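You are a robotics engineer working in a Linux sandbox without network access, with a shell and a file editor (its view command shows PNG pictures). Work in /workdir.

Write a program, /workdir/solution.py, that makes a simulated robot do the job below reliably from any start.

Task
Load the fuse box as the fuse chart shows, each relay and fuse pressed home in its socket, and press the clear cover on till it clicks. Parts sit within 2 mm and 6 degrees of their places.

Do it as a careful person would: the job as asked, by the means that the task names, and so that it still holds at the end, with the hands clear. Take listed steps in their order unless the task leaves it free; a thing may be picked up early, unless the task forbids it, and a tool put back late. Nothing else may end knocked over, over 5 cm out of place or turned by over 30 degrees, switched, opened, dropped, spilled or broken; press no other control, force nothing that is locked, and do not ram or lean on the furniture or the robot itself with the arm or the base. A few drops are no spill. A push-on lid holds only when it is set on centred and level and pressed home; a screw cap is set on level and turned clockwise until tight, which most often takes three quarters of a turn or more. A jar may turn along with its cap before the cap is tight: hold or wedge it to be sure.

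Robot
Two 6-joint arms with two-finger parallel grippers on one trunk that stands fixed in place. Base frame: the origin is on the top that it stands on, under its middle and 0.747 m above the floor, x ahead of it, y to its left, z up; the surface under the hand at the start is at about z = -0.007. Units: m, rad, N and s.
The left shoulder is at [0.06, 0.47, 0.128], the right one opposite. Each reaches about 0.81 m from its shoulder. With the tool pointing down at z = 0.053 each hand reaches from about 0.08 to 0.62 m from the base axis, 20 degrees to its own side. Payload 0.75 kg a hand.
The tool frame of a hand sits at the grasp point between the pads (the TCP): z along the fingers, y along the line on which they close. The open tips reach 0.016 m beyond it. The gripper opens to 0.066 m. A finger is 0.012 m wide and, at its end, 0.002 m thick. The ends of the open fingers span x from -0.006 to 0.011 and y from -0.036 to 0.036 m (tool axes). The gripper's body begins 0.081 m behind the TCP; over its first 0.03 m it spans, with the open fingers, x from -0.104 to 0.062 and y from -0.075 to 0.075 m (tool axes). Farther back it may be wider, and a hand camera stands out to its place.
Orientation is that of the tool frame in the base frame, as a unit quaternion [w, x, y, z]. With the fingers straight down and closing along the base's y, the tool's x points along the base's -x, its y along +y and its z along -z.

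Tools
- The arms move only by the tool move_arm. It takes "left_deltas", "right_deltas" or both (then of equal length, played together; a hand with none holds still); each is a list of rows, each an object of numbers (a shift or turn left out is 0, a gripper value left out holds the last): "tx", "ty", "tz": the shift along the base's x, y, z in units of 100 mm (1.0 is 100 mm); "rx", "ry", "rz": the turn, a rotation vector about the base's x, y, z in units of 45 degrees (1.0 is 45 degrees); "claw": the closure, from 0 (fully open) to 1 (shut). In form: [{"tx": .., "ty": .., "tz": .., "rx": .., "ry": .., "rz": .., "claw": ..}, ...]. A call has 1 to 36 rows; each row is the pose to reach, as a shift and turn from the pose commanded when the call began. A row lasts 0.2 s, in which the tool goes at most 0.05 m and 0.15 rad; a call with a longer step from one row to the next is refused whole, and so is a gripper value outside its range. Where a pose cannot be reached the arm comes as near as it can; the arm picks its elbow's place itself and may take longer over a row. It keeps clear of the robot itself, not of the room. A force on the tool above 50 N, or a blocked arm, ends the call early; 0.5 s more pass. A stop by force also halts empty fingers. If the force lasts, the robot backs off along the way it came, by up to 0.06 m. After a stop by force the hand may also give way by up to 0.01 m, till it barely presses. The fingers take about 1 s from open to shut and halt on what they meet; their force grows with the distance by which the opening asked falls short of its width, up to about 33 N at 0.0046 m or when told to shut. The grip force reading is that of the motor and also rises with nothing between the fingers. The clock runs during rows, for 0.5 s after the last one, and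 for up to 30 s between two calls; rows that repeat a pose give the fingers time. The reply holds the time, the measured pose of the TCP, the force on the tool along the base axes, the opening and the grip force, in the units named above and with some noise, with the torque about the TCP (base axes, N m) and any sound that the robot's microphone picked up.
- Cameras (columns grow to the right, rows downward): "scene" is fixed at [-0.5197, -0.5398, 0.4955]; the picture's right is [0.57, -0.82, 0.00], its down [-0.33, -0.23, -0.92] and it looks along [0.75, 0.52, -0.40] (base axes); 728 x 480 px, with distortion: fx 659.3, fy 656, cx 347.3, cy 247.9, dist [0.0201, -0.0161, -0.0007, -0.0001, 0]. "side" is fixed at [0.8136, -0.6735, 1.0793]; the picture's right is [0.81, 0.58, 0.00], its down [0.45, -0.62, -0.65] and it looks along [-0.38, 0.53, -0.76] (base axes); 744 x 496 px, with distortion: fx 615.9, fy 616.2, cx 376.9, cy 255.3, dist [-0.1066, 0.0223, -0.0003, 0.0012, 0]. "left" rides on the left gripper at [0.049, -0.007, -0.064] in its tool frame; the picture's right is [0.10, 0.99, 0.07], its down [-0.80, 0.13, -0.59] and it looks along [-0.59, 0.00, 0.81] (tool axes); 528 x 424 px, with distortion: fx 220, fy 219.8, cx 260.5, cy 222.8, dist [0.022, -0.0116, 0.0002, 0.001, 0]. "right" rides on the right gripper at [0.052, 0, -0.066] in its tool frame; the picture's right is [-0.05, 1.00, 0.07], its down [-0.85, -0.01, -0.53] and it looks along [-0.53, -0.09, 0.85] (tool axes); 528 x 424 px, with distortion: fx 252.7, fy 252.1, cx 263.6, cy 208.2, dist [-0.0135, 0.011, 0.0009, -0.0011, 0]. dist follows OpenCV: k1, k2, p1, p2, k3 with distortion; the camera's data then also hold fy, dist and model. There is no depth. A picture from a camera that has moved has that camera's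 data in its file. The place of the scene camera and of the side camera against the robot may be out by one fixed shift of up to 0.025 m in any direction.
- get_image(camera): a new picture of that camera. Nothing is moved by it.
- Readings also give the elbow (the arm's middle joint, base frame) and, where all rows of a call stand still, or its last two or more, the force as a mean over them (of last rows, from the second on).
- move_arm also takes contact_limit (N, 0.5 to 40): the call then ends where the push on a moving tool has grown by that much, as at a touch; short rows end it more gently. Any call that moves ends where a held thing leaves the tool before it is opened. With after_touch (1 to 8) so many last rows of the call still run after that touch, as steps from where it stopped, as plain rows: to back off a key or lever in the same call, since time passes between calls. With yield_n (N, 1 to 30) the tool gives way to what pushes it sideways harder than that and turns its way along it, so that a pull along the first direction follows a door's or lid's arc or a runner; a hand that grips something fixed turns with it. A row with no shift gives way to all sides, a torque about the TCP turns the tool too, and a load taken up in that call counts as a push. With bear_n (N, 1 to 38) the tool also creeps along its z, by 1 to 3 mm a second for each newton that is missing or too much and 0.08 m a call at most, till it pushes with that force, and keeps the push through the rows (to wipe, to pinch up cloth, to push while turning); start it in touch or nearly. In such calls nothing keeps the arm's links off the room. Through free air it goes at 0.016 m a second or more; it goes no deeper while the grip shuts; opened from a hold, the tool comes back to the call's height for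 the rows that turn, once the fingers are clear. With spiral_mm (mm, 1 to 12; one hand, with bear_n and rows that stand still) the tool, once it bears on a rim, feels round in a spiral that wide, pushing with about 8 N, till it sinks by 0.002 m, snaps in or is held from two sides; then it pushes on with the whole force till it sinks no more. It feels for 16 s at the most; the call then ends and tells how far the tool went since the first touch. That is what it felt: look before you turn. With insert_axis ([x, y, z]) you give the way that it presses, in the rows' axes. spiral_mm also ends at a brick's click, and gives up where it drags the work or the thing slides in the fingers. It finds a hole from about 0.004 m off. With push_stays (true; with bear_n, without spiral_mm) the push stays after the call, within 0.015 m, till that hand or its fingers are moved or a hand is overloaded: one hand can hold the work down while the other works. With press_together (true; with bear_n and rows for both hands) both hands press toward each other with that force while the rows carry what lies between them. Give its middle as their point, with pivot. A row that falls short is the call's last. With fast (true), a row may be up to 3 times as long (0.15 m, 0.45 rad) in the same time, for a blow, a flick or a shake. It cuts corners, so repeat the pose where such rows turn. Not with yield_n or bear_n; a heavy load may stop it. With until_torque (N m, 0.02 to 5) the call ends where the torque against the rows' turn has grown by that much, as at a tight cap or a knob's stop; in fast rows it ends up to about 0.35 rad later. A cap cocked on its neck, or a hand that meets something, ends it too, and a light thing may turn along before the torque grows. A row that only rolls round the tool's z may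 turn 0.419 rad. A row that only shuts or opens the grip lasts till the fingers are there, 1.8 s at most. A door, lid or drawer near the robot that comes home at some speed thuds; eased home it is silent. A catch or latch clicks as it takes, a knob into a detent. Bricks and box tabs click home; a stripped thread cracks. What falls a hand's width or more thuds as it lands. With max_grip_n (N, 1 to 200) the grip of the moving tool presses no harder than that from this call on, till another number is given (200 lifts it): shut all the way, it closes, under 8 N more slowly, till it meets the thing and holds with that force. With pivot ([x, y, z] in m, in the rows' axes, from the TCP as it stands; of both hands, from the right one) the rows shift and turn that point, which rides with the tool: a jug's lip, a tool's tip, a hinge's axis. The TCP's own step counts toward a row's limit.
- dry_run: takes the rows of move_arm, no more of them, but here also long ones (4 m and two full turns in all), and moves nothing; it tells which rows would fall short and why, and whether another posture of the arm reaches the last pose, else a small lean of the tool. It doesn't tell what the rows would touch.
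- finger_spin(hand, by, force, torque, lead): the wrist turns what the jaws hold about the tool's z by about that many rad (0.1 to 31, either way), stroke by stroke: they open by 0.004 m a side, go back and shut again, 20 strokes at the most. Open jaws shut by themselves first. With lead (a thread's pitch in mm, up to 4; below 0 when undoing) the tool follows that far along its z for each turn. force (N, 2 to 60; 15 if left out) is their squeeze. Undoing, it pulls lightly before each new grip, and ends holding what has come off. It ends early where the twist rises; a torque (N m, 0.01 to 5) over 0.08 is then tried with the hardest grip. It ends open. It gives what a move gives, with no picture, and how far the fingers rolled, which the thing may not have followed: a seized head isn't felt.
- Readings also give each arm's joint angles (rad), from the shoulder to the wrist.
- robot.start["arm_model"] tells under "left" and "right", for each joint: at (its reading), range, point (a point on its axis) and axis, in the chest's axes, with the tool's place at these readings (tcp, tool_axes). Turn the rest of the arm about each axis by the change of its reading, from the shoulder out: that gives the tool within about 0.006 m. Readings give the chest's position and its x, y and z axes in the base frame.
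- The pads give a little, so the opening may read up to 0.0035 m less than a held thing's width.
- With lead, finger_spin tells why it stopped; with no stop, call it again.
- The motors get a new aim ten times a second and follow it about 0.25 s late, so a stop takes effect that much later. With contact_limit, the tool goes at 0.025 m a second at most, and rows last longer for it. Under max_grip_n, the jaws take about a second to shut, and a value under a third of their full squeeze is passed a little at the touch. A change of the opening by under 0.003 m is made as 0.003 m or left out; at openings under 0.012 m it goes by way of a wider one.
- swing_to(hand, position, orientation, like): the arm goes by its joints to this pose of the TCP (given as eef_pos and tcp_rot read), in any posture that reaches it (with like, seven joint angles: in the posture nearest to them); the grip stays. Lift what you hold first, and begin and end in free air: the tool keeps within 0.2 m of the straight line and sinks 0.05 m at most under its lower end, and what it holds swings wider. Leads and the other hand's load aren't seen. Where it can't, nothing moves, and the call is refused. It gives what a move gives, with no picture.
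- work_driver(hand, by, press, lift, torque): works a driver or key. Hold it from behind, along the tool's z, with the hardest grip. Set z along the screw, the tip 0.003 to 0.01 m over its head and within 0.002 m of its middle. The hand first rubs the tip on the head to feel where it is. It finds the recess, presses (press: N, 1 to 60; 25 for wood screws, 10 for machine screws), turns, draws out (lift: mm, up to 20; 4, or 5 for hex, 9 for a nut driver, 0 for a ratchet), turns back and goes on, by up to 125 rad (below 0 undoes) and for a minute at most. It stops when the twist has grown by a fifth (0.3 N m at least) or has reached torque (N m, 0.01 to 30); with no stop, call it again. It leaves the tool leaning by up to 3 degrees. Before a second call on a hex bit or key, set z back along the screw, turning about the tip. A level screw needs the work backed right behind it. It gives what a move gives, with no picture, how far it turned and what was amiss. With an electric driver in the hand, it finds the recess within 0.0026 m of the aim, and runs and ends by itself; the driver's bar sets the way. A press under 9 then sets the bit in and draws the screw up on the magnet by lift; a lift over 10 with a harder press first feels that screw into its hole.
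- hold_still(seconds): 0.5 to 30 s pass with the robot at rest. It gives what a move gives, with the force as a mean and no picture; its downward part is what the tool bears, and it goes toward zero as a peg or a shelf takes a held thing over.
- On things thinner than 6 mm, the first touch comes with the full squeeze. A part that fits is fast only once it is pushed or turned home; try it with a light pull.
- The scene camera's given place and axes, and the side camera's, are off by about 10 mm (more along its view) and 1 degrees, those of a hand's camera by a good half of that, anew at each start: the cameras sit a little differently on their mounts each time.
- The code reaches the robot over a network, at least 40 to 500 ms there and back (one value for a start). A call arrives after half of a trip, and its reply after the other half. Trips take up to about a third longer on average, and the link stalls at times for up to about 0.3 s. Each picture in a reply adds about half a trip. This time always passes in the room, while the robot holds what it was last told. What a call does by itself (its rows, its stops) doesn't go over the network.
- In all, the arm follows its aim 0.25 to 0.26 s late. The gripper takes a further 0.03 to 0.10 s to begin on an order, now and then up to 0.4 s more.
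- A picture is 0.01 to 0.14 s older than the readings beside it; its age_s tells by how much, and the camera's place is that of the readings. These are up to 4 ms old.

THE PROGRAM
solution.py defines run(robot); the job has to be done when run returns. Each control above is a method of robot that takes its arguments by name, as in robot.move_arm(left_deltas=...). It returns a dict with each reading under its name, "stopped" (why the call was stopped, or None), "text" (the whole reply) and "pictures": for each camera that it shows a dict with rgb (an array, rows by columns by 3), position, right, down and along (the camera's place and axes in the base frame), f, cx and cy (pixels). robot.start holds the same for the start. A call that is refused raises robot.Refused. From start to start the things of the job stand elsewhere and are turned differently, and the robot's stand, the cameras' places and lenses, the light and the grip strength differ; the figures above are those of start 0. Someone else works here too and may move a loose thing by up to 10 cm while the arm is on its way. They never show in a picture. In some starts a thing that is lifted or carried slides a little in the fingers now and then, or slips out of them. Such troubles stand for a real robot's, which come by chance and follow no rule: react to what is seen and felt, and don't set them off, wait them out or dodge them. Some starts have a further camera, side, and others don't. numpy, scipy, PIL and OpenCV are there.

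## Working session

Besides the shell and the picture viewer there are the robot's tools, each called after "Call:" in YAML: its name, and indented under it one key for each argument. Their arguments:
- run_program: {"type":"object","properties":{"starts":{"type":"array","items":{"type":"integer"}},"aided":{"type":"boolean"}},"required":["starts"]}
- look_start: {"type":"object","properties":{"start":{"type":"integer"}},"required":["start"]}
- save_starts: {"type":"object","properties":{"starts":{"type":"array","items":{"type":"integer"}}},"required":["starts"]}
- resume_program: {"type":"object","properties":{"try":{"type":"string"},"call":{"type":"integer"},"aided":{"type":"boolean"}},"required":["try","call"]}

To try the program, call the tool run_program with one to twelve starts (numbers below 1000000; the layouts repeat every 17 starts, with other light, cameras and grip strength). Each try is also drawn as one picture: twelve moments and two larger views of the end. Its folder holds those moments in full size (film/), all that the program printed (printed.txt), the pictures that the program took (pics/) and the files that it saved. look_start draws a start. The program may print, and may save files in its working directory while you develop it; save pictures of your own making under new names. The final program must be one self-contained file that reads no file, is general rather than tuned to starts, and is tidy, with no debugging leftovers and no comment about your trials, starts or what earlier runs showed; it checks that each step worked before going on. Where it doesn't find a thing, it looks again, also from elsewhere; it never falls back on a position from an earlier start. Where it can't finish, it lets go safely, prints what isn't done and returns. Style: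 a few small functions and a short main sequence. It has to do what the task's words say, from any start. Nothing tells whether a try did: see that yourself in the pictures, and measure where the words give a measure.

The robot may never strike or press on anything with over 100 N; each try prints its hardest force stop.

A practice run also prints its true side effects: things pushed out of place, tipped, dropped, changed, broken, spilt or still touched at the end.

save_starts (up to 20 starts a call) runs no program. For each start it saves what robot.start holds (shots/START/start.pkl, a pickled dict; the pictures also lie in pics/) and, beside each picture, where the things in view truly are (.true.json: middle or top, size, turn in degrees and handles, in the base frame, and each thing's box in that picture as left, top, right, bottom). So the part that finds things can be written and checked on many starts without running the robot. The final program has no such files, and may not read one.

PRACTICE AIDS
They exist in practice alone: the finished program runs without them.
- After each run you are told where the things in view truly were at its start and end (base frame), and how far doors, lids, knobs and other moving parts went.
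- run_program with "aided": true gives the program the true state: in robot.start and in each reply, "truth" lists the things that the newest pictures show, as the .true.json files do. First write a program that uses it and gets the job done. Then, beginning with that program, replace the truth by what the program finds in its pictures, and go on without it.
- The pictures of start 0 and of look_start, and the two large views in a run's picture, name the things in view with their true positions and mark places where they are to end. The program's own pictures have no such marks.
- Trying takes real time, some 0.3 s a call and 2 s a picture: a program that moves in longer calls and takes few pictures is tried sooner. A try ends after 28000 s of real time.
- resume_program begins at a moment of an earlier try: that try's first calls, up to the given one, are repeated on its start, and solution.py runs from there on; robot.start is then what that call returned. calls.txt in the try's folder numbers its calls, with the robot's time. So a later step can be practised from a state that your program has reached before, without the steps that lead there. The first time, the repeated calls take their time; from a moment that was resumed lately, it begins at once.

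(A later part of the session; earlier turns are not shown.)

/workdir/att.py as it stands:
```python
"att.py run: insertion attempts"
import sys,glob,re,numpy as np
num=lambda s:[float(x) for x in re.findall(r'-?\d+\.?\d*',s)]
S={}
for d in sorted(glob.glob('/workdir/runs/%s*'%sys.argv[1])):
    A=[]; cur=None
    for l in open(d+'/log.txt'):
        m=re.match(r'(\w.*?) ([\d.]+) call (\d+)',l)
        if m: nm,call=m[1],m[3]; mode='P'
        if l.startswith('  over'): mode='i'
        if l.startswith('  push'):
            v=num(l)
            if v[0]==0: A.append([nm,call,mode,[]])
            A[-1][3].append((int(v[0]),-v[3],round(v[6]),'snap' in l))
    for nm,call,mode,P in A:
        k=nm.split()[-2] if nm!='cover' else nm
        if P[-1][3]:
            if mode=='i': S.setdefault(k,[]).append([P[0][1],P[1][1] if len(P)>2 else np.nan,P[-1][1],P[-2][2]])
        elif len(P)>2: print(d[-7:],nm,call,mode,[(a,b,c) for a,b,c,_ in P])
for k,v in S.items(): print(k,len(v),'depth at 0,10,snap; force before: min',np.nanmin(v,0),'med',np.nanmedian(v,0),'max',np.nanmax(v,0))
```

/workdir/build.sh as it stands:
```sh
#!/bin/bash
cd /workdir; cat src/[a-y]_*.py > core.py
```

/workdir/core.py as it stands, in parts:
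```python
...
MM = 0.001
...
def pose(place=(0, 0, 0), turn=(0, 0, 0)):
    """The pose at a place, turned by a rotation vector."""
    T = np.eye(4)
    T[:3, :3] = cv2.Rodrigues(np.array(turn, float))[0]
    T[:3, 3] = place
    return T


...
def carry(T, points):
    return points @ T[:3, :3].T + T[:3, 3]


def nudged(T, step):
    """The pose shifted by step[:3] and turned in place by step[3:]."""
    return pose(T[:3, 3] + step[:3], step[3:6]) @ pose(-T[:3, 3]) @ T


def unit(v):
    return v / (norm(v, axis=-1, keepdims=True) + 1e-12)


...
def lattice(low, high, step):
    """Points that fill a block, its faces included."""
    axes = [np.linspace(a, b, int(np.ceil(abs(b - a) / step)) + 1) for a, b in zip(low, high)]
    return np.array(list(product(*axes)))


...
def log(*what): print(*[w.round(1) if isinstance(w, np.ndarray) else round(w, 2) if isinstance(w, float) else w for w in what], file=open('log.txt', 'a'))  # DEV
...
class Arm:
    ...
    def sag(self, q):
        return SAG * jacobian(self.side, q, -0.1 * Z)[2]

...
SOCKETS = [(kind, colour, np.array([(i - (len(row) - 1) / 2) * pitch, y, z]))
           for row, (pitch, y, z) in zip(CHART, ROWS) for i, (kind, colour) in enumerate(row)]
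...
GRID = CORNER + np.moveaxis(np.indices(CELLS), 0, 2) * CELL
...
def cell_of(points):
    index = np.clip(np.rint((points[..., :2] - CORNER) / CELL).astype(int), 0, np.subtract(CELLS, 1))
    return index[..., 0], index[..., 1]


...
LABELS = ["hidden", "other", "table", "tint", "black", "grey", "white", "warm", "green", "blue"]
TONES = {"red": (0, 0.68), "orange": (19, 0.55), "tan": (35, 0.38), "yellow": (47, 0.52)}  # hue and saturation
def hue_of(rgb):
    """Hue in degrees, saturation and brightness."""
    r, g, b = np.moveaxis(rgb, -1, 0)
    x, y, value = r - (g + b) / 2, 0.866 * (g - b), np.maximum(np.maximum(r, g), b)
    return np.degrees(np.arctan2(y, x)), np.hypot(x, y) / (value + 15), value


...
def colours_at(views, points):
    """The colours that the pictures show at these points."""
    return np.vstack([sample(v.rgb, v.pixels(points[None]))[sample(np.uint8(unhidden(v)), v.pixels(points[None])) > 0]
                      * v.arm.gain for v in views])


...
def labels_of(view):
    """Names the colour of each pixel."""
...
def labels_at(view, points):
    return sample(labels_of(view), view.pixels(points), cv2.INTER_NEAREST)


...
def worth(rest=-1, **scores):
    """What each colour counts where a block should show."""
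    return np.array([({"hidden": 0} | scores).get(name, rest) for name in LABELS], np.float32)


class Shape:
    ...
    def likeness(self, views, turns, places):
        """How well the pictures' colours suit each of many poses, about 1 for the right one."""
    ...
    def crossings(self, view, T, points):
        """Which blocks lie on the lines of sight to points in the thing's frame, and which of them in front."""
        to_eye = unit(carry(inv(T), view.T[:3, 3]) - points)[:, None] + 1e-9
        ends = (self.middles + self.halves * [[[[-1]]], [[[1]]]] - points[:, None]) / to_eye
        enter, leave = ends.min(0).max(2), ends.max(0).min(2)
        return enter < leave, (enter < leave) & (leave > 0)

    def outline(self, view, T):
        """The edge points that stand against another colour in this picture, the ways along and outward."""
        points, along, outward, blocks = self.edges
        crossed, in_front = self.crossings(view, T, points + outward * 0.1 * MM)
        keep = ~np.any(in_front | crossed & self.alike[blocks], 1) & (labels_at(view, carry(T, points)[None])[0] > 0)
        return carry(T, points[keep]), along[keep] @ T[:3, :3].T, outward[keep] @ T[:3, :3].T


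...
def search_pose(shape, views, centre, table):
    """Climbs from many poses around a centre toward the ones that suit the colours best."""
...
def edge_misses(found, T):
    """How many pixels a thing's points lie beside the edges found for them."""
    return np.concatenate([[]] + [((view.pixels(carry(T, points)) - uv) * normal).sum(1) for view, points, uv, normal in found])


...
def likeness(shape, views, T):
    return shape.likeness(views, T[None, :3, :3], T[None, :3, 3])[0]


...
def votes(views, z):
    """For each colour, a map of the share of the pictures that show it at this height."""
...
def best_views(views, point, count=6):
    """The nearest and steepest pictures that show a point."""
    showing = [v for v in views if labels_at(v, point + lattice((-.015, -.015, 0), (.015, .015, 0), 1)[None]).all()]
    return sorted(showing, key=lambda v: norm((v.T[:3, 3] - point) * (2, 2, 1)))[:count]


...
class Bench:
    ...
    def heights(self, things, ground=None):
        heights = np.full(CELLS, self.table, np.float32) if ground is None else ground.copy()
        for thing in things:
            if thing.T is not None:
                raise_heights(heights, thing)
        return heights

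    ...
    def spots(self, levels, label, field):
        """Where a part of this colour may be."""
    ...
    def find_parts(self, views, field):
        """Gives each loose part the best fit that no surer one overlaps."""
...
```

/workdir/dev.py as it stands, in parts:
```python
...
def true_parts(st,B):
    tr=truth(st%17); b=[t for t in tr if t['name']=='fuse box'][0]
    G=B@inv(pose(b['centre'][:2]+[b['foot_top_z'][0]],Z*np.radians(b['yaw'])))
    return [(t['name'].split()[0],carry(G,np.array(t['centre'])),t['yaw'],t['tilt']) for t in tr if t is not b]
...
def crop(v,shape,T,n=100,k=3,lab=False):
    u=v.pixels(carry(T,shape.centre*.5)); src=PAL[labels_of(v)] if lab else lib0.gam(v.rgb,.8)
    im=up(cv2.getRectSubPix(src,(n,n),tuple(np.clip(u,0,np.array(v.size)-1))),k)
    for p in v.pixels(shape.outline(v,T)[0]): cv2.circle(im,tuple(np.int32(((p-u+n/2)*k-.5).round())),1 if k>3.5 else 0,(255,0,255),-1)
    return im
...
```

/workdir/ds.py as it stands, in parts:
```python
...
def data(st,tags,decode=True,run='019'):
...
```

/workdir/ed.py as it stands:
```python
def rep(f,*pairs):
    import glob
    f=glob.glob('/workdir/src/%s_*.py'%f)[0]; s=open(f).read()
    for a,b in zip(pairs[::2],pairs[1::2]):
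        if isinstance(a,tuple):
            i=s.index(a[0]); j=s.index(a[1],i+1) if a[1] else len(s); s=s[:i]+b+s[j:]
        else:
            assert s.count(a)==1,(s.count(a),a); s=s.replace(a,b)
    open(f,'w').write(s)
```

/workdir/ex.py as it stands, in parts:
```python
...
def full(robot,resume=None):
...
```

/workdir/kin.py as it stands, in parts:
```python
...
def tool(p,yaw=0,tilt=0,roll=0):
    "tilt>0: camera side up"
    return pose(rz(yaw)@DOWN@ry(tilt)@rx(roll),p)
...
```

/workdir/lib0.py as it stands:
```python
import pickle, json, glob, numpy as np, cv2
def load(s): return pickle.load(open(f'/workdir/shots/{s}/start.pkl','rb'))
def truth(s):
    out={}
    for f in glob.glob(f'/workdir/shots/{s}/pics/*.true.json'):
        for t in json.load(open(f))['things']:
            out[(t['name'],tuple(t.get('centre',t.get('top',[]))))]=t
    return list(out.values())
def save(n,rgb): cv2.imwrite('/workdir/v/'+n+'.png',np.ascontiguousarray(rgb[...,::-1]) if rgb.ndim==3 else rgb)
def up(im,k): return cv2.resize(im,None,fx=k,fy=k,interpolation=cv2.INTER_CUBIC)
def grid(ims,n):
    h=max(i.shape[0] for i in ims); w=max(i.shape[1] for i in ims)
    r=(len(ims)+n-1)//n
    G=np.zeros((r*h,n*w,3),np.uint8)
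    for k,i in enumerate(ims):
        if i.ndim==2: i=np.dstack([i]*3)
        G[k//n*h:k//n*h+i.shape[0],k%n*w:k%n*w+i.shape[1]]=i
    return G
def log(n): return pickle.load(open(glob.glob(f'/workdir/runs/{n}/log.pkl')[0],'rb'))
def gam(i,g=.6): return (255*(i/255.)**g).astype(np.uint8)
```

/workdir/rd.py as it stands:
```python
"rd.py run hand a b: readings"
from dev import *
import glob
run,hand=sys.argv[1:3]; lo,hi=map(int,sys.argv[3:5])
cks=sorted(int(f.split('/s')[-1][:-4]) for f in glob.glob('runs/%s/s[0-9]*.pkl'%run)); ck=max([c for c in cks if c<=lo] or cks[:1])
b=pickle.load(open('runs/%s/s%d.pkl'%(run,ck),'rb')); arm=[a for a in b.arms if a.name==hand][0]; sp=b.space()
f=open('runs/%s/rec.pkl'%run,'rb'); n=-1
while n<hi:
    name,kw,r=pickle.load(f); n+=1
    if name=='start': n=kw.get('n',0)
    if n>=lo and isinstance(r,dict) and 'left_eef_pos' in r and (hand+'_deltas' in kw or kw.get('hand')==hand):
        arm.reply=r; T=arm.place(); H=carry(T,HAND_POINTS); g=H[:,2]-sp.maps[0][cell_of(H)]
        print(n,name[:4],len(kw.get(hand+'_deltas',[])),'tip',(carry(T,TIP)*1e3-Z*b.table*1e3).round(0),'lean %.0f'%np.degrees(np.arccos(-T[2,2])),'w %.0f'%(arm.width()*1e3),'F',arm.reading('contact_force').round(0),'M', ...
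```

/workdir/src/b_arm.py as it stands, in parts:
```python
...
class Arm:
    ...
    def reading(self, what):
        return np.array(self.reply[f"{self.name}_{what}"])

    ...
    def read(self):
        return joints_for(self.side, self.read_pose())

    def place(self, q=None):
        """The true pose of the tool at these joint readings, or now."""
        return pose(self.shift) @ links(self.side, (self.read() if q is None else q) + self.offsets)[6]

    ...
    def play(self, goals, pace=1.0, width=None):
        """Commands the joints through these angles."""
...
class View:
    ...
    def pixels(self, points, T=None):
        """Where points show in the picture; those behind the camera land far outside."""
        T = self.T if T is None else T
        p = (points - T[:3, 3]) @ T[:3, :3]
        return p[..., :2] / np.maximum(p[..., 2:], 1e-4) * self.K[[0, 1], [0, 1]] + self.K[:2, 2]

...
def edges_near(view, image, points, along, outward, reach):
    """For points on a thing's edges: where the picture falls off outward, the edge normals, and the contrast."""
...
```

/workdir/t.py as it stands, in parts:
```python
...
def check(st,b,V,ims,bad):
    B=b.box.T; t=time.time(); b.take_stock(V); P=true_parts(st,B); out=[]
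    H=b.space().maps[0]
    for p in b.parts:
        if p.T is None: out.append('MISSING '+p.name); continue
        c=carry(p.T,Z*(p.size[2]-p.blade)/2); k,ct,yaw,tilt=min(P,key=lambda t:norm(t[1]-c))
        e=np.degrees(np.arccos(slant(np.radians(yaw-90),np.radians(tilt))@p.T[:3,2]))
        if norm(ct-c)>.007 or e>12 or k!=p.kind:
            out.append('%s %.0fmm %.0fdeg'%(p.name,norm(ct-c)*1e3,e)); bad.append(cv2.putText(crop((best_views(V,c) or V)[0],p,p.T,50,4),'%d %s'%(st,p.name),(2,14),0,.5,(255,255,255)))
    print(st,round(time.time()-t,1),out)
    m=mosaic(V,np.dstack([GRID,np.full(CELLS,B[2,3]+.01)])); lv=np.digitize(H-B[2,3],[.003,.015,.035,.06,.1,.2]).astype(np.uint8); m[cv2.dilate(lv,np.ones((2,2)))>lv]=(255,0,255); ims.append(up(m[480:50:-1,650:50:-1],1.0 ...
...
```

View /workdir/v/p.png

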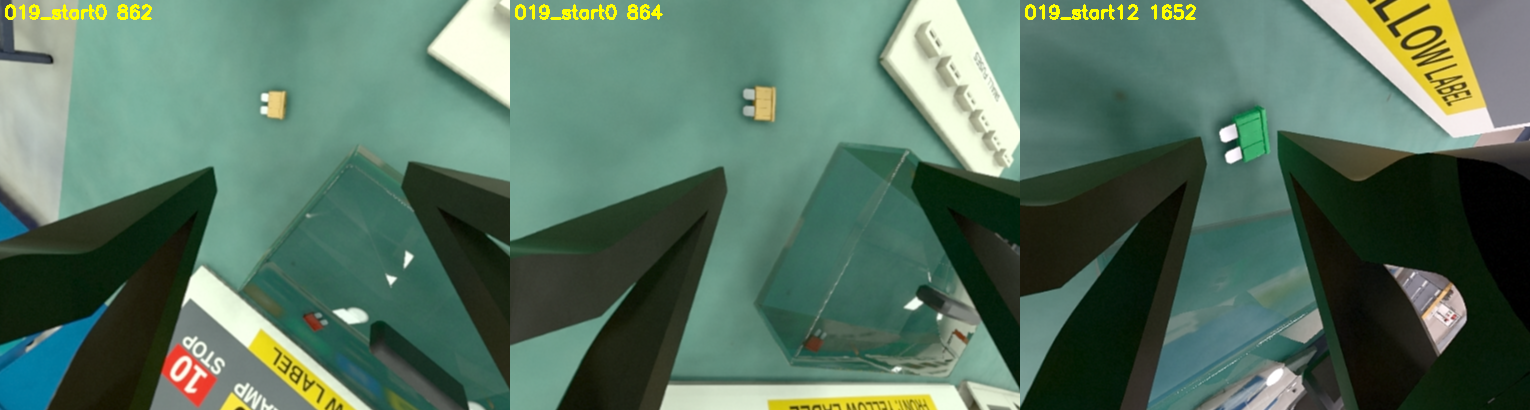

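```bash
cd /workdir
cat > e1.py <<'EOF'
from ed import rep
rep('b',
'''    def hone(self, T, within=(0.7, 0.7, 1.5)):
        """Goes to a nearby pose and corrects until it is met within so many millimetres."""''',
'''    def relax(self):
        """Stops pushing."""
        self.play([self.read() + self.sag(self.read())])

    def hone(self, T, within):
        """Goes to a nearby pose and corrects until it is met within so many millimetres, or the tool stands on something."""''',
'''                log('    hone', _, (self.place() - T)[:3, 3] * 1e3)  # DEV
''','''                log('    hone', _, (self.place() - T)[:3, 3] * 1e3, self.reading("contact_force"))  # DEV
                if self.reading("contact_force")[2] > 18:
                    return self.relax()
''')
rep('c',
('def finger_point','def calibrate_roll'),
'''def finger_point(side, width, up, across, out, flare=0.18):
    """A point of a finger: up from its tip, and from 0 to 1 across its pad and out from it."""
    x = (8.5 * MM + 0.27 * up) * across - (1.5 * MM + flare * up) * (1 - across)
    return np.array([x, side * (width / 2 + out * (MM + 0.3 * up)), 15.3 * MM - up])


''')
rep('d',
('''    ups = np.array([0, 3''','def front_points'),
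'''    """Points of the room that the fingers take, which flares more than their pads."""
    ups = np.r_[0:40:3, 44:80:6] * MM
    return np.array([finger_point(*p, flare=0.44) for p in product((-1, 1), [width], ups, np.linspace(0, 1, 5), (0, 0.5, 1))])


''')
rep('e',
'''            plastic, metal = worth(grey=-0.5, white=-0.5, **{own: 1}), worth(grey=1, white=0.3, other=0, **{own: 0})
''','''            shaded = {"tint": 0, "other": 0} if own == "green" else {}
            plastic, metal = worth(grey=-0.5, white=-0.5, **shaded, **{own: 1}), worth(grey=1, white=0.3, other=0, **{own: 0})
''',
('    def tone_in','LYING ='),
'''    def off_colour(self, views, T):
        """How much nearer the body's tone is to that of another fuse than to its own; at most 0 for the right one."""
        if self.colour not in TONES:
            return 0
        hue, strength, _ = hue_of(colours_at(views, carry(T, self.centre + lattice(-self.size / 4, self.size / 4, 0.002))))
        tones = (hue + 40 * strength)[(strength > 0.22) & (abs(hue - 25) < 50)]
        off = {colour: abs(np.median(np.r_[tones, 0]) - TONES.get(colour, 999)) for kind, colour, _ in SOCKETS if kind == self.kind}
        return off.pop(self.colour) - min(off.values())

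    def spill(self, views, T):
        """The share of the body's surroundings that has its colour."""
        found = []
        for view in views:
            points, _, outward = self.outline(view, T)
            points = points + 0.1 * self.size[0] * outward
            beside = points[~self.crossings(view, T, carry(inv(T), points))[0].any(1)]
            found.extend(labels_at(view, np.vstack([beside, -Z])[None])[0] == LABELS.index(self.looks[1]))
        return np.mean(found)


''',
'''TONES = {"red": (0, 0.68), "orange": (19, 0.55), "tan": (35, 0.38), "yellow": (47, 0.52)}  # hue and saturation''',
'''TONES = {"red": 28, "orange": 47, "tan": 50, "yellow": 72}  # hue in degrees plus 40 times the saturation''',
('def refine_pose','def likeness'),
'''def refine_pose(shape, views, T, spread=(0.003, 0.003, 0.003, 0.1, 0.1, 0.1), reaches=(4, 3, 2, 1.5)):
    """Lays the outline onto the pictures' edges; the spread is that of the six nudges, or a matrix of mixed ones.

    Gives the pose and the share of the outline that is found.
    """
    x, moves = np.zeros(6), spread if np.ndim(spread) == 2 else np.diag(spread)
    for reach in reaches:
        now, found, count = nudged(T, moves @ x), [], 0
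        for view in views:
            points, along, outward = shape.outline(view, now)
            if len(points):
                uv, normal, contrast = edges_near(view, np.float32(view.rgb), points, along, outward, reach)
                found.append((view, *(a[contrast > 8] for a in (carry(inv(now), points), uv, normal))))
                count += len(points)
        soft = reach / 4
        x = least_squares(lambda x: np.r_[np.arcsinh(edge_misses(found, nudged(T, moves @ x)) / soft) * soft, x], x, max_nfev=8).x
    T = nudged(T, moves @ x)
    return T, np.sum(abs(edge_misses(found, T)) < 0.7) / max(count, 20)


''',
('def fit_part',None),
'''def fit_part(part, views, centre, ground, *guesses):
    """The pose of a part that rests on a map of heights near a centre, and how sure it is, up to about 1."""
    fits = []
    for T in (*guesses, *search_pose(part, views, centre, ground.min())):
        T, share = refine_pose(part, views, T)
        if abs(T[2, 1]) > np.cos(0.19):
            flat = nudged(T @ pose(part.centre), np.r_[0, 0, 0, np.cross(T[:3, 1], Z) / T[2, 1]]) @ pose(-part.centre)
            flat, flat_share = refine_pose(part, views, flat, (0.003, 0.003, 0.003, 1e-4, 1e-4, 0.1), (2, 1.5))
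            T, share = (flat, flat_share) if flat_share > 0.8 * share else (T, share)
        points = carry(T, part.edges[0])
        afloat = np.clip((points[:, 2] - ground[cell_of(points)]).min() - 0.003, 0, 0.01)
        fits.append((T, (share + likeness(part, views, T)) / 2 - 30 * afloat - part.spill(views, T) * ("fuse" in part.name)))
    return max(fits, key=lambda fit: fit[1])


''',
'''        self.centre, self.tone = Z * self.size[2] / 2, None''','''        self.centre = Z * self.size[2] / 2''')
rep('f',
('    def find_parts',None),
'''    def find_parts(self, views, field):
        """Gives each loose part the best fit that no surer one overlaps."""
        loose, fits = [part for part in self.parts if not part.seated], []
        levels = {z: votes(views, z) for z in self.table + np.array([4, 13, 22, 33, 46]) * MM}
        for part in loose:
            part.T = None
        # Nothing lies on the box until something has been carried over it.
        taken = self.heights(self.parts if self.rounds else [self.box]) > self.table + 0.02
        for like in {part.looks: part for part in loose}.values():
            for spot in self.spots(levels, like.looks[1], field & ~ndimage.binary_dilation(taken)):
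                if near := best_views(views, spot):
                    T, sure = fit_part(like, near, spot, self.ground)
                    for part in loose:
                        if part.looks == like.looks and sure > 0.3:
                            doubts = sum(name == part.name and norm(place - spot) < 0.02 for name, place in self.doubted)
                            fits.append((sure - 0.2 * doubts - 0.03 * max(part.off_colour(near, T), -5), part, T))
        for sure, part, T in sorted(fits, key=lambda fit: -fit[0]):
            apart = all(norm(carry(other.T, other.centre) - carry(T, part.centre)) > 0.35 * (other.size[0] + part.size[0])
                        for other in self.parts if other.T is not None)
            if part.T is None and apart:
                part.T = T
                part.sure = sure  # DEV
            elif apart and sure > 0.4: log('  spare', part.name, sure, T[:3, 3] * 1e3)  # DEV


''')
EOF
python e1.py && ./build.sh && sed -i 's/        if norm(ct-c)>.007 or e>12 or k!=p.kind:/        if p.sure<.55: out.append("(%s %.2f)"%(p.name,p.sure))\n        if (norm(ct-c)>.007 or e>12 or k!=p.kind) and not (p.name=="red small fuse" and norm(ct-c)>.02 and p.sure>.6):/' t.py && export OMP_NUM_THREADS=1 && rm -f log.txt; (python t.py 1 2 5 6 7 &  python t.py 8 9 11 12 15; wait); grep spare log.txt | wc -l
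```

```text
1 60.0 ['tan small fuse 5mm 18deg', 'yellow small fuse 2mm 12deg', '(red small fuse -0.26)', 'red small fuse 7mm 170deg']
2 69.6 ['(grey micro relay 0.43)', 'tan small fuse 4mm 15deg', 'red small fuse 1mm 13deg']
5 52.8 ['(black power relay 0.51)', '(orange large fuse -0.17)', 'MISSING blue large fuse', 'yellow small fuse 6mm 180deg']
6 45.1 []
7 43.2 ['orange large fuse 2mm 110deg']
8 73.0 ['(green large fuse 0.49)', 'yellow small fuse 0mm 12deg']
9 69.2 ['(green large fuse 0.52)', 'green large fuse 4mm 18deg', 'green small fuse 2mm 18deg', 'MISSING red small fuse']
11 48.3 ['black power relay 7mm 16deg', '(green small fuse 0.47)', 'MISSING tan small fuse']
12 40.0 ['yellow large fuse 3mm 20deg', '(green large fuse 0.47)', 'green large fuse 12mm 173deg', '(green small fuse 0.47)', 'green small fuse 3mm 15deg']
15 41.9 ['(grey micro relay 0.53)', '(orange large fuse 0.36)', 'green small fuse 1mm 12deg', 'tan small fuse 3mm 19deg', 'yellow small fuse 2mm 13deg']
132
```

```bash
cd /workdir && cat > a.py <<'EOF'
from dev import *
import cProfile
ims=[]
for st in map(int,sys.argv[1:]):
    A,V,B,s=pickle.load(open('/tmp/s%d.pkl'%st,'rb')); b=pickle.load(open('/tmp/b%d.pkl'%st,'rb'))
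    for v in V: v.arm.load=None; v.labels=None
    for k,c,yaw,tilt in true_parts(st,B):
        near=min((p for p in b.parts if p.T is not None),key=lambda p:norm(carry(p.T,p.centre)-c))
        if near.kind!=k or norm(carry(near.T,near.centre)-c)>.015 or near.sure<.4:
            W=best_views(V,c); print(st,k,c,tilt,'->',near.name,round(near.sure,2),norm(carry(near.T,near.centre)-c).round(3))
            for like in {p.looks:p for p in b.parts if 'fuse' in p.name}.values():
                T,sure=fit_part(like,W,c,b.ground)
                if sure>.2:
                    print('   ',like.looks,round(sure,2),'spill',like.spill(W,T).round(2),[(p.colour,round(p.off_colour(W,T))) for p in b.parts if p.looks==like.looks]); ims.append(crop(W[0],like,T,50,4))
save('p',grid(ims,7))
EOF
export OMP_NUM_THREADS=1; python a.py 1 5 9 11 15
```

```text
1 small [ 0.0734 -0.3359 -0.0018] 90 -> green small fuse 0.7 0.165
    ('small', 'warm') 0.61 spill 0.02 [('red', -11), ('tan', 11), ('yellow', 33), ('red', -11)]
5 large [0.4011 0.462  0.0027] 90 -> orange large fuse -0.17 0.12
    ('large', 'blue') 0.24 spill 0.13 [('blue', 0)]
5 large [0.2969 0.4144 0.0027] 90 -> orange large fuse -0.17 0.006
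    ('large', 'warm') 0.41 spill 0.0 [('orange', 19), ('yellow', 44), ('red', -19)]
11 small [ 0.2035 -0.0279  0.0014] 90 -> red large fuse 0.96 0.129
    ('small', 'warm') 0.84 spill 0.02 [('red', 22), ('tan', -14), ('yellow', 14), ('red', 22)]
15 large [0.2351 0.1459 0.0048] 102 -> orange large fuse 0.36 0.005
    ('large', 'warm') 0.86 spill 0.01 [('orange', 15), ('yellow', 40), ('red', -15)]
```

View /workdir/v/p.png

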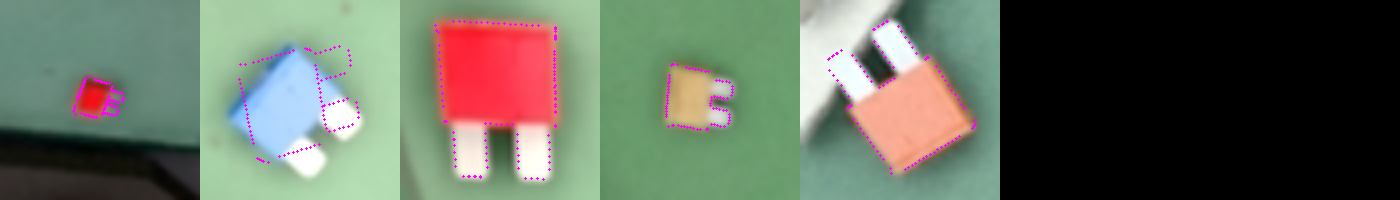

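```bash
cd /workdir && cat > a.py <<'EOF'
from dev import *
ims=[]
PAL=np.array([(0,0,0),(255,0,255),(70,120,90),(20,70,50),(40,40,40),(170,180,210),(255,245,220),(255,0,0),(0,255,0),(0,80,255)],np.uint8)
for st,c in ((5,[0.4011,0.462,0.0027]),(5,[0.2969,0.4144,0.0027]),(15,[0.2351,0.1459,0.0048])):
    A,V,B,s=pickle.load(open('/tmp/s%d.pkl'%st,'rb')); c=np.array(c)
    for v in V: v.arm.load=None; v.labels=None
    W=best_views(V,c)
    for lab in (0,1): ims+=[up(cv2.getRectSubPix(PAL[labels_of(v)] if lab else v.rgb,(70,70),tuple(v.pixels(c))),2) for v in W]+[np.zeros((140,140,3),np.uint8)]*(6-len(W))
save('p',grid(ims,12))
EOF
export OMP_NUM_THREADS=1; python a.py
```

```text
(no output)
```

View /workdir/v/p.png

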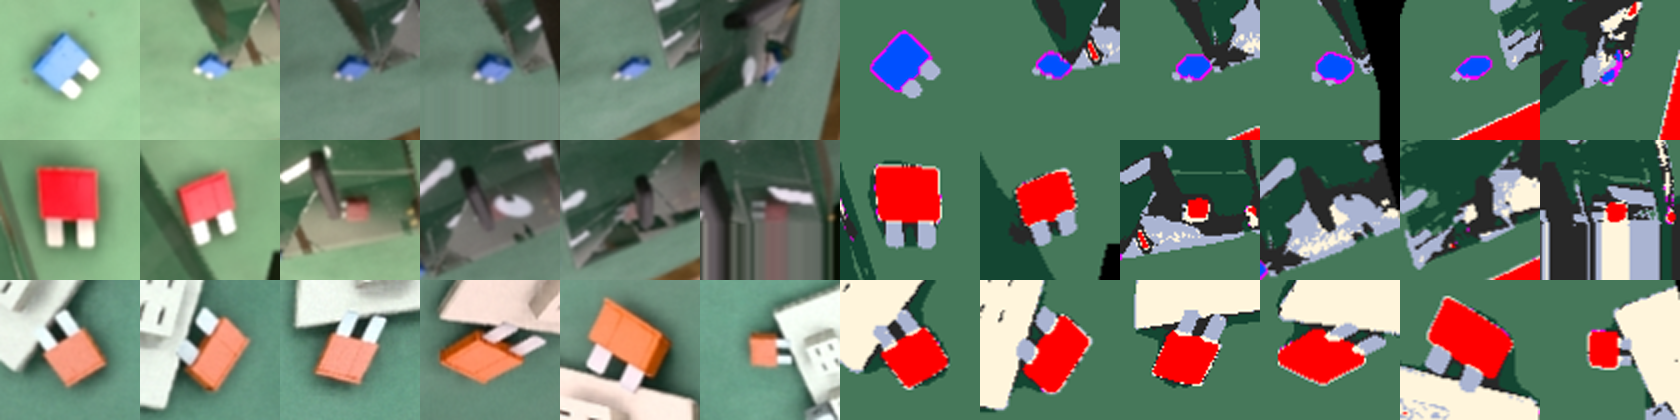

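```bash
cd /workdir && cat > e1.py <<'EOF'
from ed import rep
rep('e',
('    def off_colour','    def spill'),
'''    def off_colour(self, views, T):
        """How far the body's tone is from the one it should have; those of two colours are about 20 apart."""
        if self.colour not in TONES:
            return 0
        hue, strength, _ = hue_of(colours_at(views, carry(T, self.centre + lattice(-self.size / 4, self.size / 4, 0.002))))
        warm = (strength > 0.22) & (abs(hue - 25) < 50)
        return np.median(hue[warm]) + 20 * np.percentile(strength[warm], 80) - TONES[self.colour] if warm.any() else 99

''',
('TONES = ','\n'),'TONES = {"red": 15, "orange": 34, "tan": 44, "yellow": 62}  # hue in degrees plus 20 times the saturation')
rep('f',
('    return sorted(showing','def find_slab'),
'''    showing.sort(key=lambda v: norm((v.T[:3, 3] - point) * (2, 2, 1)))
    return showing[:2] + [v for v in showing[2:count] if unit(v.T[:3, 3] - point)[2] > 0.6]


''',
'        for _ in range(16):','        for _ in range(26 if label == "warm" else 14):',
('    def find_parts',None),
'''    def find_parts(self, views, field):
        """Shares out among the loose parts the fits that no surer one overlaps."""
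        loose, fits, kept = [part for part in self.parts if not part.seated], [], []
        levels = {z: votes(views, z) for z in self.table + np.array([4, 13, 22, 33, 46][:4 + self.rounds]) * MM}
        # Nothing lies on the box until something has been carried over it.
        taken = self.heights([p for p in self.parts if p.seated] if self.rounds else [self.box]) > self.table + 0.02
        for like in {part.looks: part for part in loose}.values():
            for spot in self.spots(levels, like.looks[1], field & ~ndimage.binary_dilation(taken, iterations=2)):
                if near := best_views(views, spot):
                    T, sure = fit_part(like, near, spot, self.ground)
                    if not taken[cell_of(carry(T, like.centre))]:
                        fits.append(Fit(sure, T, carry(T, like.centre), like, near))
        for fit in sorted(fits, key=lambda fit: -fit.sure):
            if all(norm(fit.centre - k.centre) > 0.35 * (fit.like.size[0] + k.like.size[0]) for k in kept):
                kept.append(fit)
        merit = np.full((len(loose), len(kept) + len(loose)), 0.15)
        for (i, part), (j, fit) in product(enumerate(loose), enumerate(kept)):
            doubts = sum(name == part.name and norm(place - fit.centre) < 0.02 for name, place in self.doubted)
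            merit[i, j] = (part.looks == fit.like.looks) * (fit.sure - 0.2 * doubts - (part.off_colour(fit.views, fit.T) / 22)**2)
        for part, j in zip(loose, linear_sum_assignment(-merit)[1]):
            part.T = kept[j].T if j < len(kept) else None
            if part.T is not None: part.sure, part.off = kept[j].sure, part.off_colour(kept[j].views, part.T)  # DEV
        log('  spare', [(k.like.looks, round(k.sure, 2)) for k in kept if k.sure > .3 and not any(p.T is k.T for p in loose)])  # DEV


''',
'''FIELD = (GRID''','''Fit = namedtuple("Fit", "sure T centre like views")
FIELD = (GRID''')
EOF
python e1.py && ./build.sh && sed -i 's/    print(st,round(time.time()-t,1),out)/    print(st,round(time.time()-t,1),out,[round(p.off) for p in b.parts if p.T is not None and p.colour in TONES])/; s/e>12 or/e>22 or/' t.py && export OMP_NUM_THREADS=1 && rm -f log.txt; cat prep.py; (python t.py 1 2 5 6 7 &  python t.py 8 9 11 12 15; wait); grep spare log.txt | sed 's/np.float..//g'
```

```text
from dev import *
for st in (1,2,5,6,7,8,9,11,12,15):
    A,V=replay('008_start%d'%st)
    B,pts=search_box(V[9]); V=[v for v in V if np.isfinite(v.q).all()]
    B=pose(B[:3,3]*(1,1,0),Z*heading(B[:,0]))
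    B,s=calibrate(list(A.values()),V,B); print(st,B[:3,3],round(s*248,1),truth(st)[0]['size'][0],truth(st)[0]['centre'],truth(st)[0]['foot_top_z'])
    for a in A.values(): calibrate_roll(a,[v for v in V if v.arm is a]); balance_colours(a,[v for v in V if v.arm is a],B,s)
    pickle.dump((A,V,B,s),open('/tmp/s%d.pkl'%st,'wb'))
1 35.1 ['(tan small fuse 0.50)'] [0, -2, 1, -2, -1, -4, 2]
2 37.6 ['(tan small fuse 0.49)'] [-4, -4, -3, 1, -2, -4, 2]
5 33.2 ['(grey micro relay 0.51)', '(blue large fuse 0.51)'] [-6, -8, -7, -5, -6, -10, -6]
6 33.7 [] [-2, -5, -2, 2, -2, -5, 1]
7 34.8 ['orange large fuse 2mm 110deg'] [-3, -2, 1, 3, 1, -1, 4]
8 40.6 ['(green large fuse 0.55)'] [-9, -9, -6, -5, -4, -3, -5]
9 36.0 [] [1, -2, 2, 6, 8, 2, 5]
11 37.2 ['(green small fuse 0.47)'] [4, 3, 6, 3, 2, -2, 3]
12 35.0 ['(grey micro relay 0.52)', '(green large fuse 0.47)', 'green large fuse 12mm 173deg', '(green small fuse 0.52)'] [4, 9, 4, 4, 9, 4, 4]
15 35.1 [] [-13, -13, -6, -2, -1, 0, -1]
  spare [(('power', 'black'), (0.47)), (('power', 'black'), (0.45)), (('small', 'warm'), (0.43)), (('power', 'black'), (0.42)), (('large', 'warm'), (0.38)), (('large', 'warm'), (0.34)), (('micro', 'grey'), (0.34)), (('micro', 'grey'), (0.32)), (('micro', 'grey'), (0.32)), (('micro', 'grey'), (0.31))]
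  spare [(('small', 'warm'), (0.53)), (('small', 'warm'), (0.47)), (('micro', 'grey'), (0.32))]
  spare [(('small', 'warm'), (0.44)), (('small', 'warm'), (0.41)), (('large', 'warm'), (0.4)), (('large', 'warm'), (0.37))]
  spare [(('large', 'warm'), (0.45)), (('power', 'black'), (0.42)), (('small', 'warm'), (0.41)), (('micro', 'grey'), (0.39)), (('small', 'warm'), (0.38)), (('small', 'warm'), (0.31))]
  spare [(('micro', 'grey'), (0.38)), (('micro', 'grey'), (0.35)), (('micro', 'grey'), (0.34)), (('large', 'warm'), (0.34)), (('micro', 'grey'), (0.34)), (('micro', 'grey'), (0.34)), (('micro', 'grey'), (0.34)), (('micro', 'grey'), (0.34)), (('micro', 'grey'), (0.31)), (('large', 'warm'), (0.3))]
  spare [(('small', 'warm'), (0.55)), (('small', 'warm'), (0.47)), (('small', 'warm'), (0.36)), (('large', 'warm'), (0.31)), (('large', 'warm'), (0.3))]
  spare [(('small', 'warm'), (0.52)), (('power', 'black'), (0.52)), (('power', 'black'), (0.5)), (('power', 'black'), (0.48)), (('large', 'warm'), (0.38)), (('micro', 'grey'), (0.36)), (('small', 'warm'), (0.35)), (('micro', 'grey'), (0.34)), (('small', 'warm'), (0.33)), (('small', 'warm'), (0.31))]
  spare [(('power', 'black'), (0.46)), (('power', 'black'), (0.41)), (('large', 'warm'), (0.36)), (('large', 'warm'), (0.35)), (('small', 'warm'), (0.31))]
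  spare [(('power', 'black'), (0.45)), (('power', 'black'), (0.39)), (('small', 'warm'), (0.34)), (('small', 'warm'), (0.3))]
  spare [(('micro', 'grey'), (0.47)), (('power', 'black'), (0.35)), (('large', 'warm'), (0.34)), (('small', 'warm'), (0.32)), (('small', 'warm'), (0.32))]
```

```bash
cd /workdir && cat > a.py <<'EOF'
from ds import *
def shift_of(thing,view,tool,T):
    across = unit(np.cross(tool[:3, 1], carry(T, thing.centre) - view.T[:3, 3]))
    moves = np.diag((2e-4,)*3 + (0.003,)*3); moves[:3, :3] += 0.002 * np.outer(across, across)
    fits = [refine_pose(thing, [view], pose(across * d) @ T, moves, (4, 2.5, 1.5)) for d in np.arange(-8, 9, 2) * MM]
    F=[(s+likeness(thing,[view],P)-30*norm((P-T)[:3,3]),(P-T)[:3,3]@across,s) for P,s in fits]
    return max(F)[1],max(F)[2],across
for st in map(int,sys.argv[1:]):
    R={}; k=0; S=[]
    for e in data(st,('hold','hover','examine','rim')):
        p=e['thing']
        if not isinstance(p,Part): continue
        b=e['bench']; v=e['views'][0]; tool=e['arm'].place(v.q)
        if e['tag']=='examine':
            T,sure=fit_part(p,e['views'],carry(e['prior'],p.centre),b.ground,e['prior']); old=e['T']; S.append(round(sure,2) if sure>.6 else (e['n'],round(sure,2)))
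        elif e['tag']=='hover':
            now,_=refine_pose(p,[v],T,(0.0005,)*3+(0.003,)*3,(5,3,2)); fix=inv(e['T'])@now; k=0
        elif e['tag']=='rim': k=99
        elif k<3:
            if k==0:
                held=e['held']@fix; held=nudged(held,np.r_[-Y*held[1,3],np.cross(held[:3,0],Y*np.sign(held[1,0]))])
            d,s,ac=shift_of(p,v,tool,tool@held); k+=1
            H=tool@held
            if e['true'] is not None and abs(e['held'][1,0])>.9:
                bx=[t for t in e['truth'] if t['name']=='fuse box']; tr=e['true']
                err=tr-carry(H,e['c']); sg=np.sign(H[:3,1]@ac)
                R.setdefault((p.kind,min(k,2)),[]).append([d*1e3,err@ac*1e3,(d-err@ac)*1e3,err@H[:3,1]*sg*1e3,err@H[:3,2]*1e3,e['t']['tilt']-np.degrees(np.arccos(H[2,2])) if k==1 else 0,s])
    print(st,[s for s in S if isinstance(s,tuple)],np.percentile([s for s in S if not isinstance(s,tuple)],[5,50]))
    for k,v in sorted(R.items()): print('  ',k,len(v),np.mean(v,0).round(1),np.std(v,0).round(1)[:5],np.abs(v).max(0)[0].round(1))
EOF
export OMP_NUM_THREADS=1; (python a.py 0 16 12 > /tmp/o1 & python a.py 7 14 > /tmp/o2; wait); echo "d true_d diff y z tilt share"; cat /tmp/o1 /tmp/o2 | sed 's/np.float..//g'
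```

```text
d true_d diff y z tilt share
0 [(618, (-0.14))] [0.79 0.83]
   ('large', 1) 7 [ 0.1  0.7 -0.6  0.7  0.4  0.   0.7] [0.2 0.9 1.  0.5 0.9] 0.7
   ('large', 2) 10 [0.1 0.1 0.  0.1 0.2 0.  0.6] [0.3 0.4 0.3 0.5 0.4] 1.0
   ('micro', 1) 5 [ 0.2  0.5 -0.3 -0.1  0.2  0.1  0.8] [0.5 0.9 0.8 0.4 1.1] 1.1
   ('micro', 2) 6 [-0.2  0.1 -0.3 -0.4 -0.2  0.   0.8] [0.1 0.3 0.4 0.3 0.3] 0.3
   ('power', 1) 4 [ 0.   0.6 -0.6  0.7  0.1 -0.1  0.9] [0.2 0.7 0.6 0.3 1. ] 0.3
   ('power', 2) 6 [-0.  -0.4  0.4 -0.2 -0.5  0.   0.8] [0.2 0.4 0.4 0.6 0.5] 0.3
   ('small', 1) 14 [-0.3 -0.5  0.3 -0.5 -0.3  0.2  0.8] [0.4 0.7 0.5 0.5 0.6] 1.4
   ('small', 2) 4 [ 0.1  0.1  0.   0.2 -0.7  0.   0.7] [0.4 0.9 0.6 0.7 0.4] 0.6
16 [(582, (-0.14)), (899, (-0.34))] [0.779 0.87 ]
   ('large', 1) 7 [-0.1  0.4 -0.6  0.6  0.2 -0.   0.7] [0.3 1.1 0.9 1.2 0.7] 0.7
   ('large', 2) 10 [-0.1  0.1 -0.2  0.2 -0.1  0.   0.7] [0.4 0.5 0.3 0.6 0.5] 0.7
   ('micro', 1) 4 [ 0.   0.6 -0.5  0.9 -0.1  0.1  0.7] [0.1 0.6 0.6 0.6 0.2] 0.2
   ('micro', 2) 4 [ 0.  -0.1  0.1  0.1 -0.4  0.   0.7] [0.1 0.4 0.3 0.3 0.4] 0.2
   ('power', 1) 4 [-0.   0.5 -0.5  0.7 -0.2 -0.1  0.8] [0.2 0.6 0.5 0.7 0.3] 0.3
   ('power', 2) 6 [-0.1 -0.1  0.   0.1 -0.6  0.   0.7] [0.2 0.3 0.2 0.3 0.6] 0.2
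   ('small', 1) 9 [-0.4  0.3 -0.7  0.4 -0.2  0.3  0.7] [0.3 0.7 0.6 0.9 0.7] 1.0
   ('small', 2) 12 [-0.5 -0.3 -0.2  0.3 -1.2  0.   0.6] [0.3 0.5 0.4 0.5 0.9] 0.9
12 [(377, (-0.02)), (694, (0.5)), (724, (-0.16))] [0.6865 0.855 ]
   ('large', 1) 5 [-0.1  1.  -1.1  0.1  0.8 -0.1  0.7] [0.3 1.  0.8 0.7 1.8] 0.5
   ('large', 2) 10 [-0.1  0.  -0.1 -0.2  0.3  0.   0.6] [0.6 0.6 0.5 0.7 0.6] 1.8
   ('micro', 1) 3 [-0.5 -0.5 -0.  -0.9  0.2  0.1  0.7] [0.6 0.7 0.8 0.3 1.3] 1.3
   ('micro', 2) 4 [ 0.1  0.3 -0.3  0.2  0.2  0.   0.8] [0.4 0.3 0.5 0.2 0.4] 0.6
   ('power', 1) 3 [ 0.3  0.3  0.  -0.4  1.6  0.1  0.8] [0.1 1.1 1.  0.9 1.1] 0.5
   ('power', 2) 6 [ 0.4  1.  -0.6  0.8  0.7  0.   0.7] [0.2 0.3 0.3 0.4 0.4] 0.7
   ('small', 1) 1 [ 0.4  0.6 -0.2  0.4  0.6  0.   0.8] [0. 0. 0. 0. 0.] 0.4
   ('small', 2) 2 [ 0.4  0.3  0.1  0.8 -0.9  0.   0.6] [0.  0.1 0.1 0.1 0.1] 0.5
7 [] [0.77 0.86]
   ('large', 1) 11 [-0.   1.1 -1.2  0.3  2.   0.1  0.6] [0.7 1.  0.4 0.9 0.8] 2.2
   ('large', 2) 20 [ 0.3  0.9 -0.6  0.9  0.2  0.   0.6] [1.  1.  0.3 1.  1. ] 2.2
   ('micro', 1) 3 [-0.4  0.5 -0.9 -0.3  1.4 -0.   0.7] [0.5 0.7 0.3 0.4 0.7] 1.2
   ('micro', 2) 4 [-0.3 -0.1 -0.2  0.3 -1.   0.   0.7] [0.8 0.9 0.1 1.3 0.8] 1.1
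   ('power', 1) 14 [-0.4  0.7 -1.1 -0.2  1.3  0.3  0.9] [0.1 0.7 0.7 0.5 1.1] 0.7
   ('power', 2) 4 [ 0.8  1.4 -0.6 -1.7 -1.4  0.   0.7] [1.1 1.1 0.2 2.2 1.2] 2.4
14 [(212, (0.47))] [0.67 0.83]
   ('large', 1) 32 [-0.1  0.8 -0.9  0.6  0.5 -0.   0.6] [0.3 0.8 0.7 0.6 0.8] 1.0
   ('large', 2) 34 [ 0.1  0.1  0.  -0.2  0.6  0.   0.5] [0.4 0.5 0.6 0.5 0.6] 0.9
   ('micro', 1) 3 [-0.2  0.3 -0.5  0.8 -0.7  3.7  0.5] [0.6 1.1 1.2 0.4 1.2] 1.0
   ('micro', 2) 4 [-0.3  0.5 -0.7  0.5 -0.4  0.   0.5] [0.5 0.3 0.8 0.4 0.5] 1.0
   ('power', 1) 5 [-0.2  1.3 -1.5  0.3  1.8 -0.8  0.6] [0.3 0.5 0.5 0.5 0.5] 0.4
   ('power', 2) 6 [-0.1 -0.2  0.1 -0.3  0.2  0.   0.6] [0.3 0.9 0.9 0.9 0.6] 0.5
   ('small', 1) 8 [ 0.   1.6 -1.6  1.4  0.5 -1.3  0.6] [0.3 0.6 0.5 0.9 0.6] 0.4
   ('small', 2) 6 [-0.9 -0.1 -0.8 -0.2  0.1  0.   0.5] [0.6 0.2 0.7 0.2 0.5] 1.7
```

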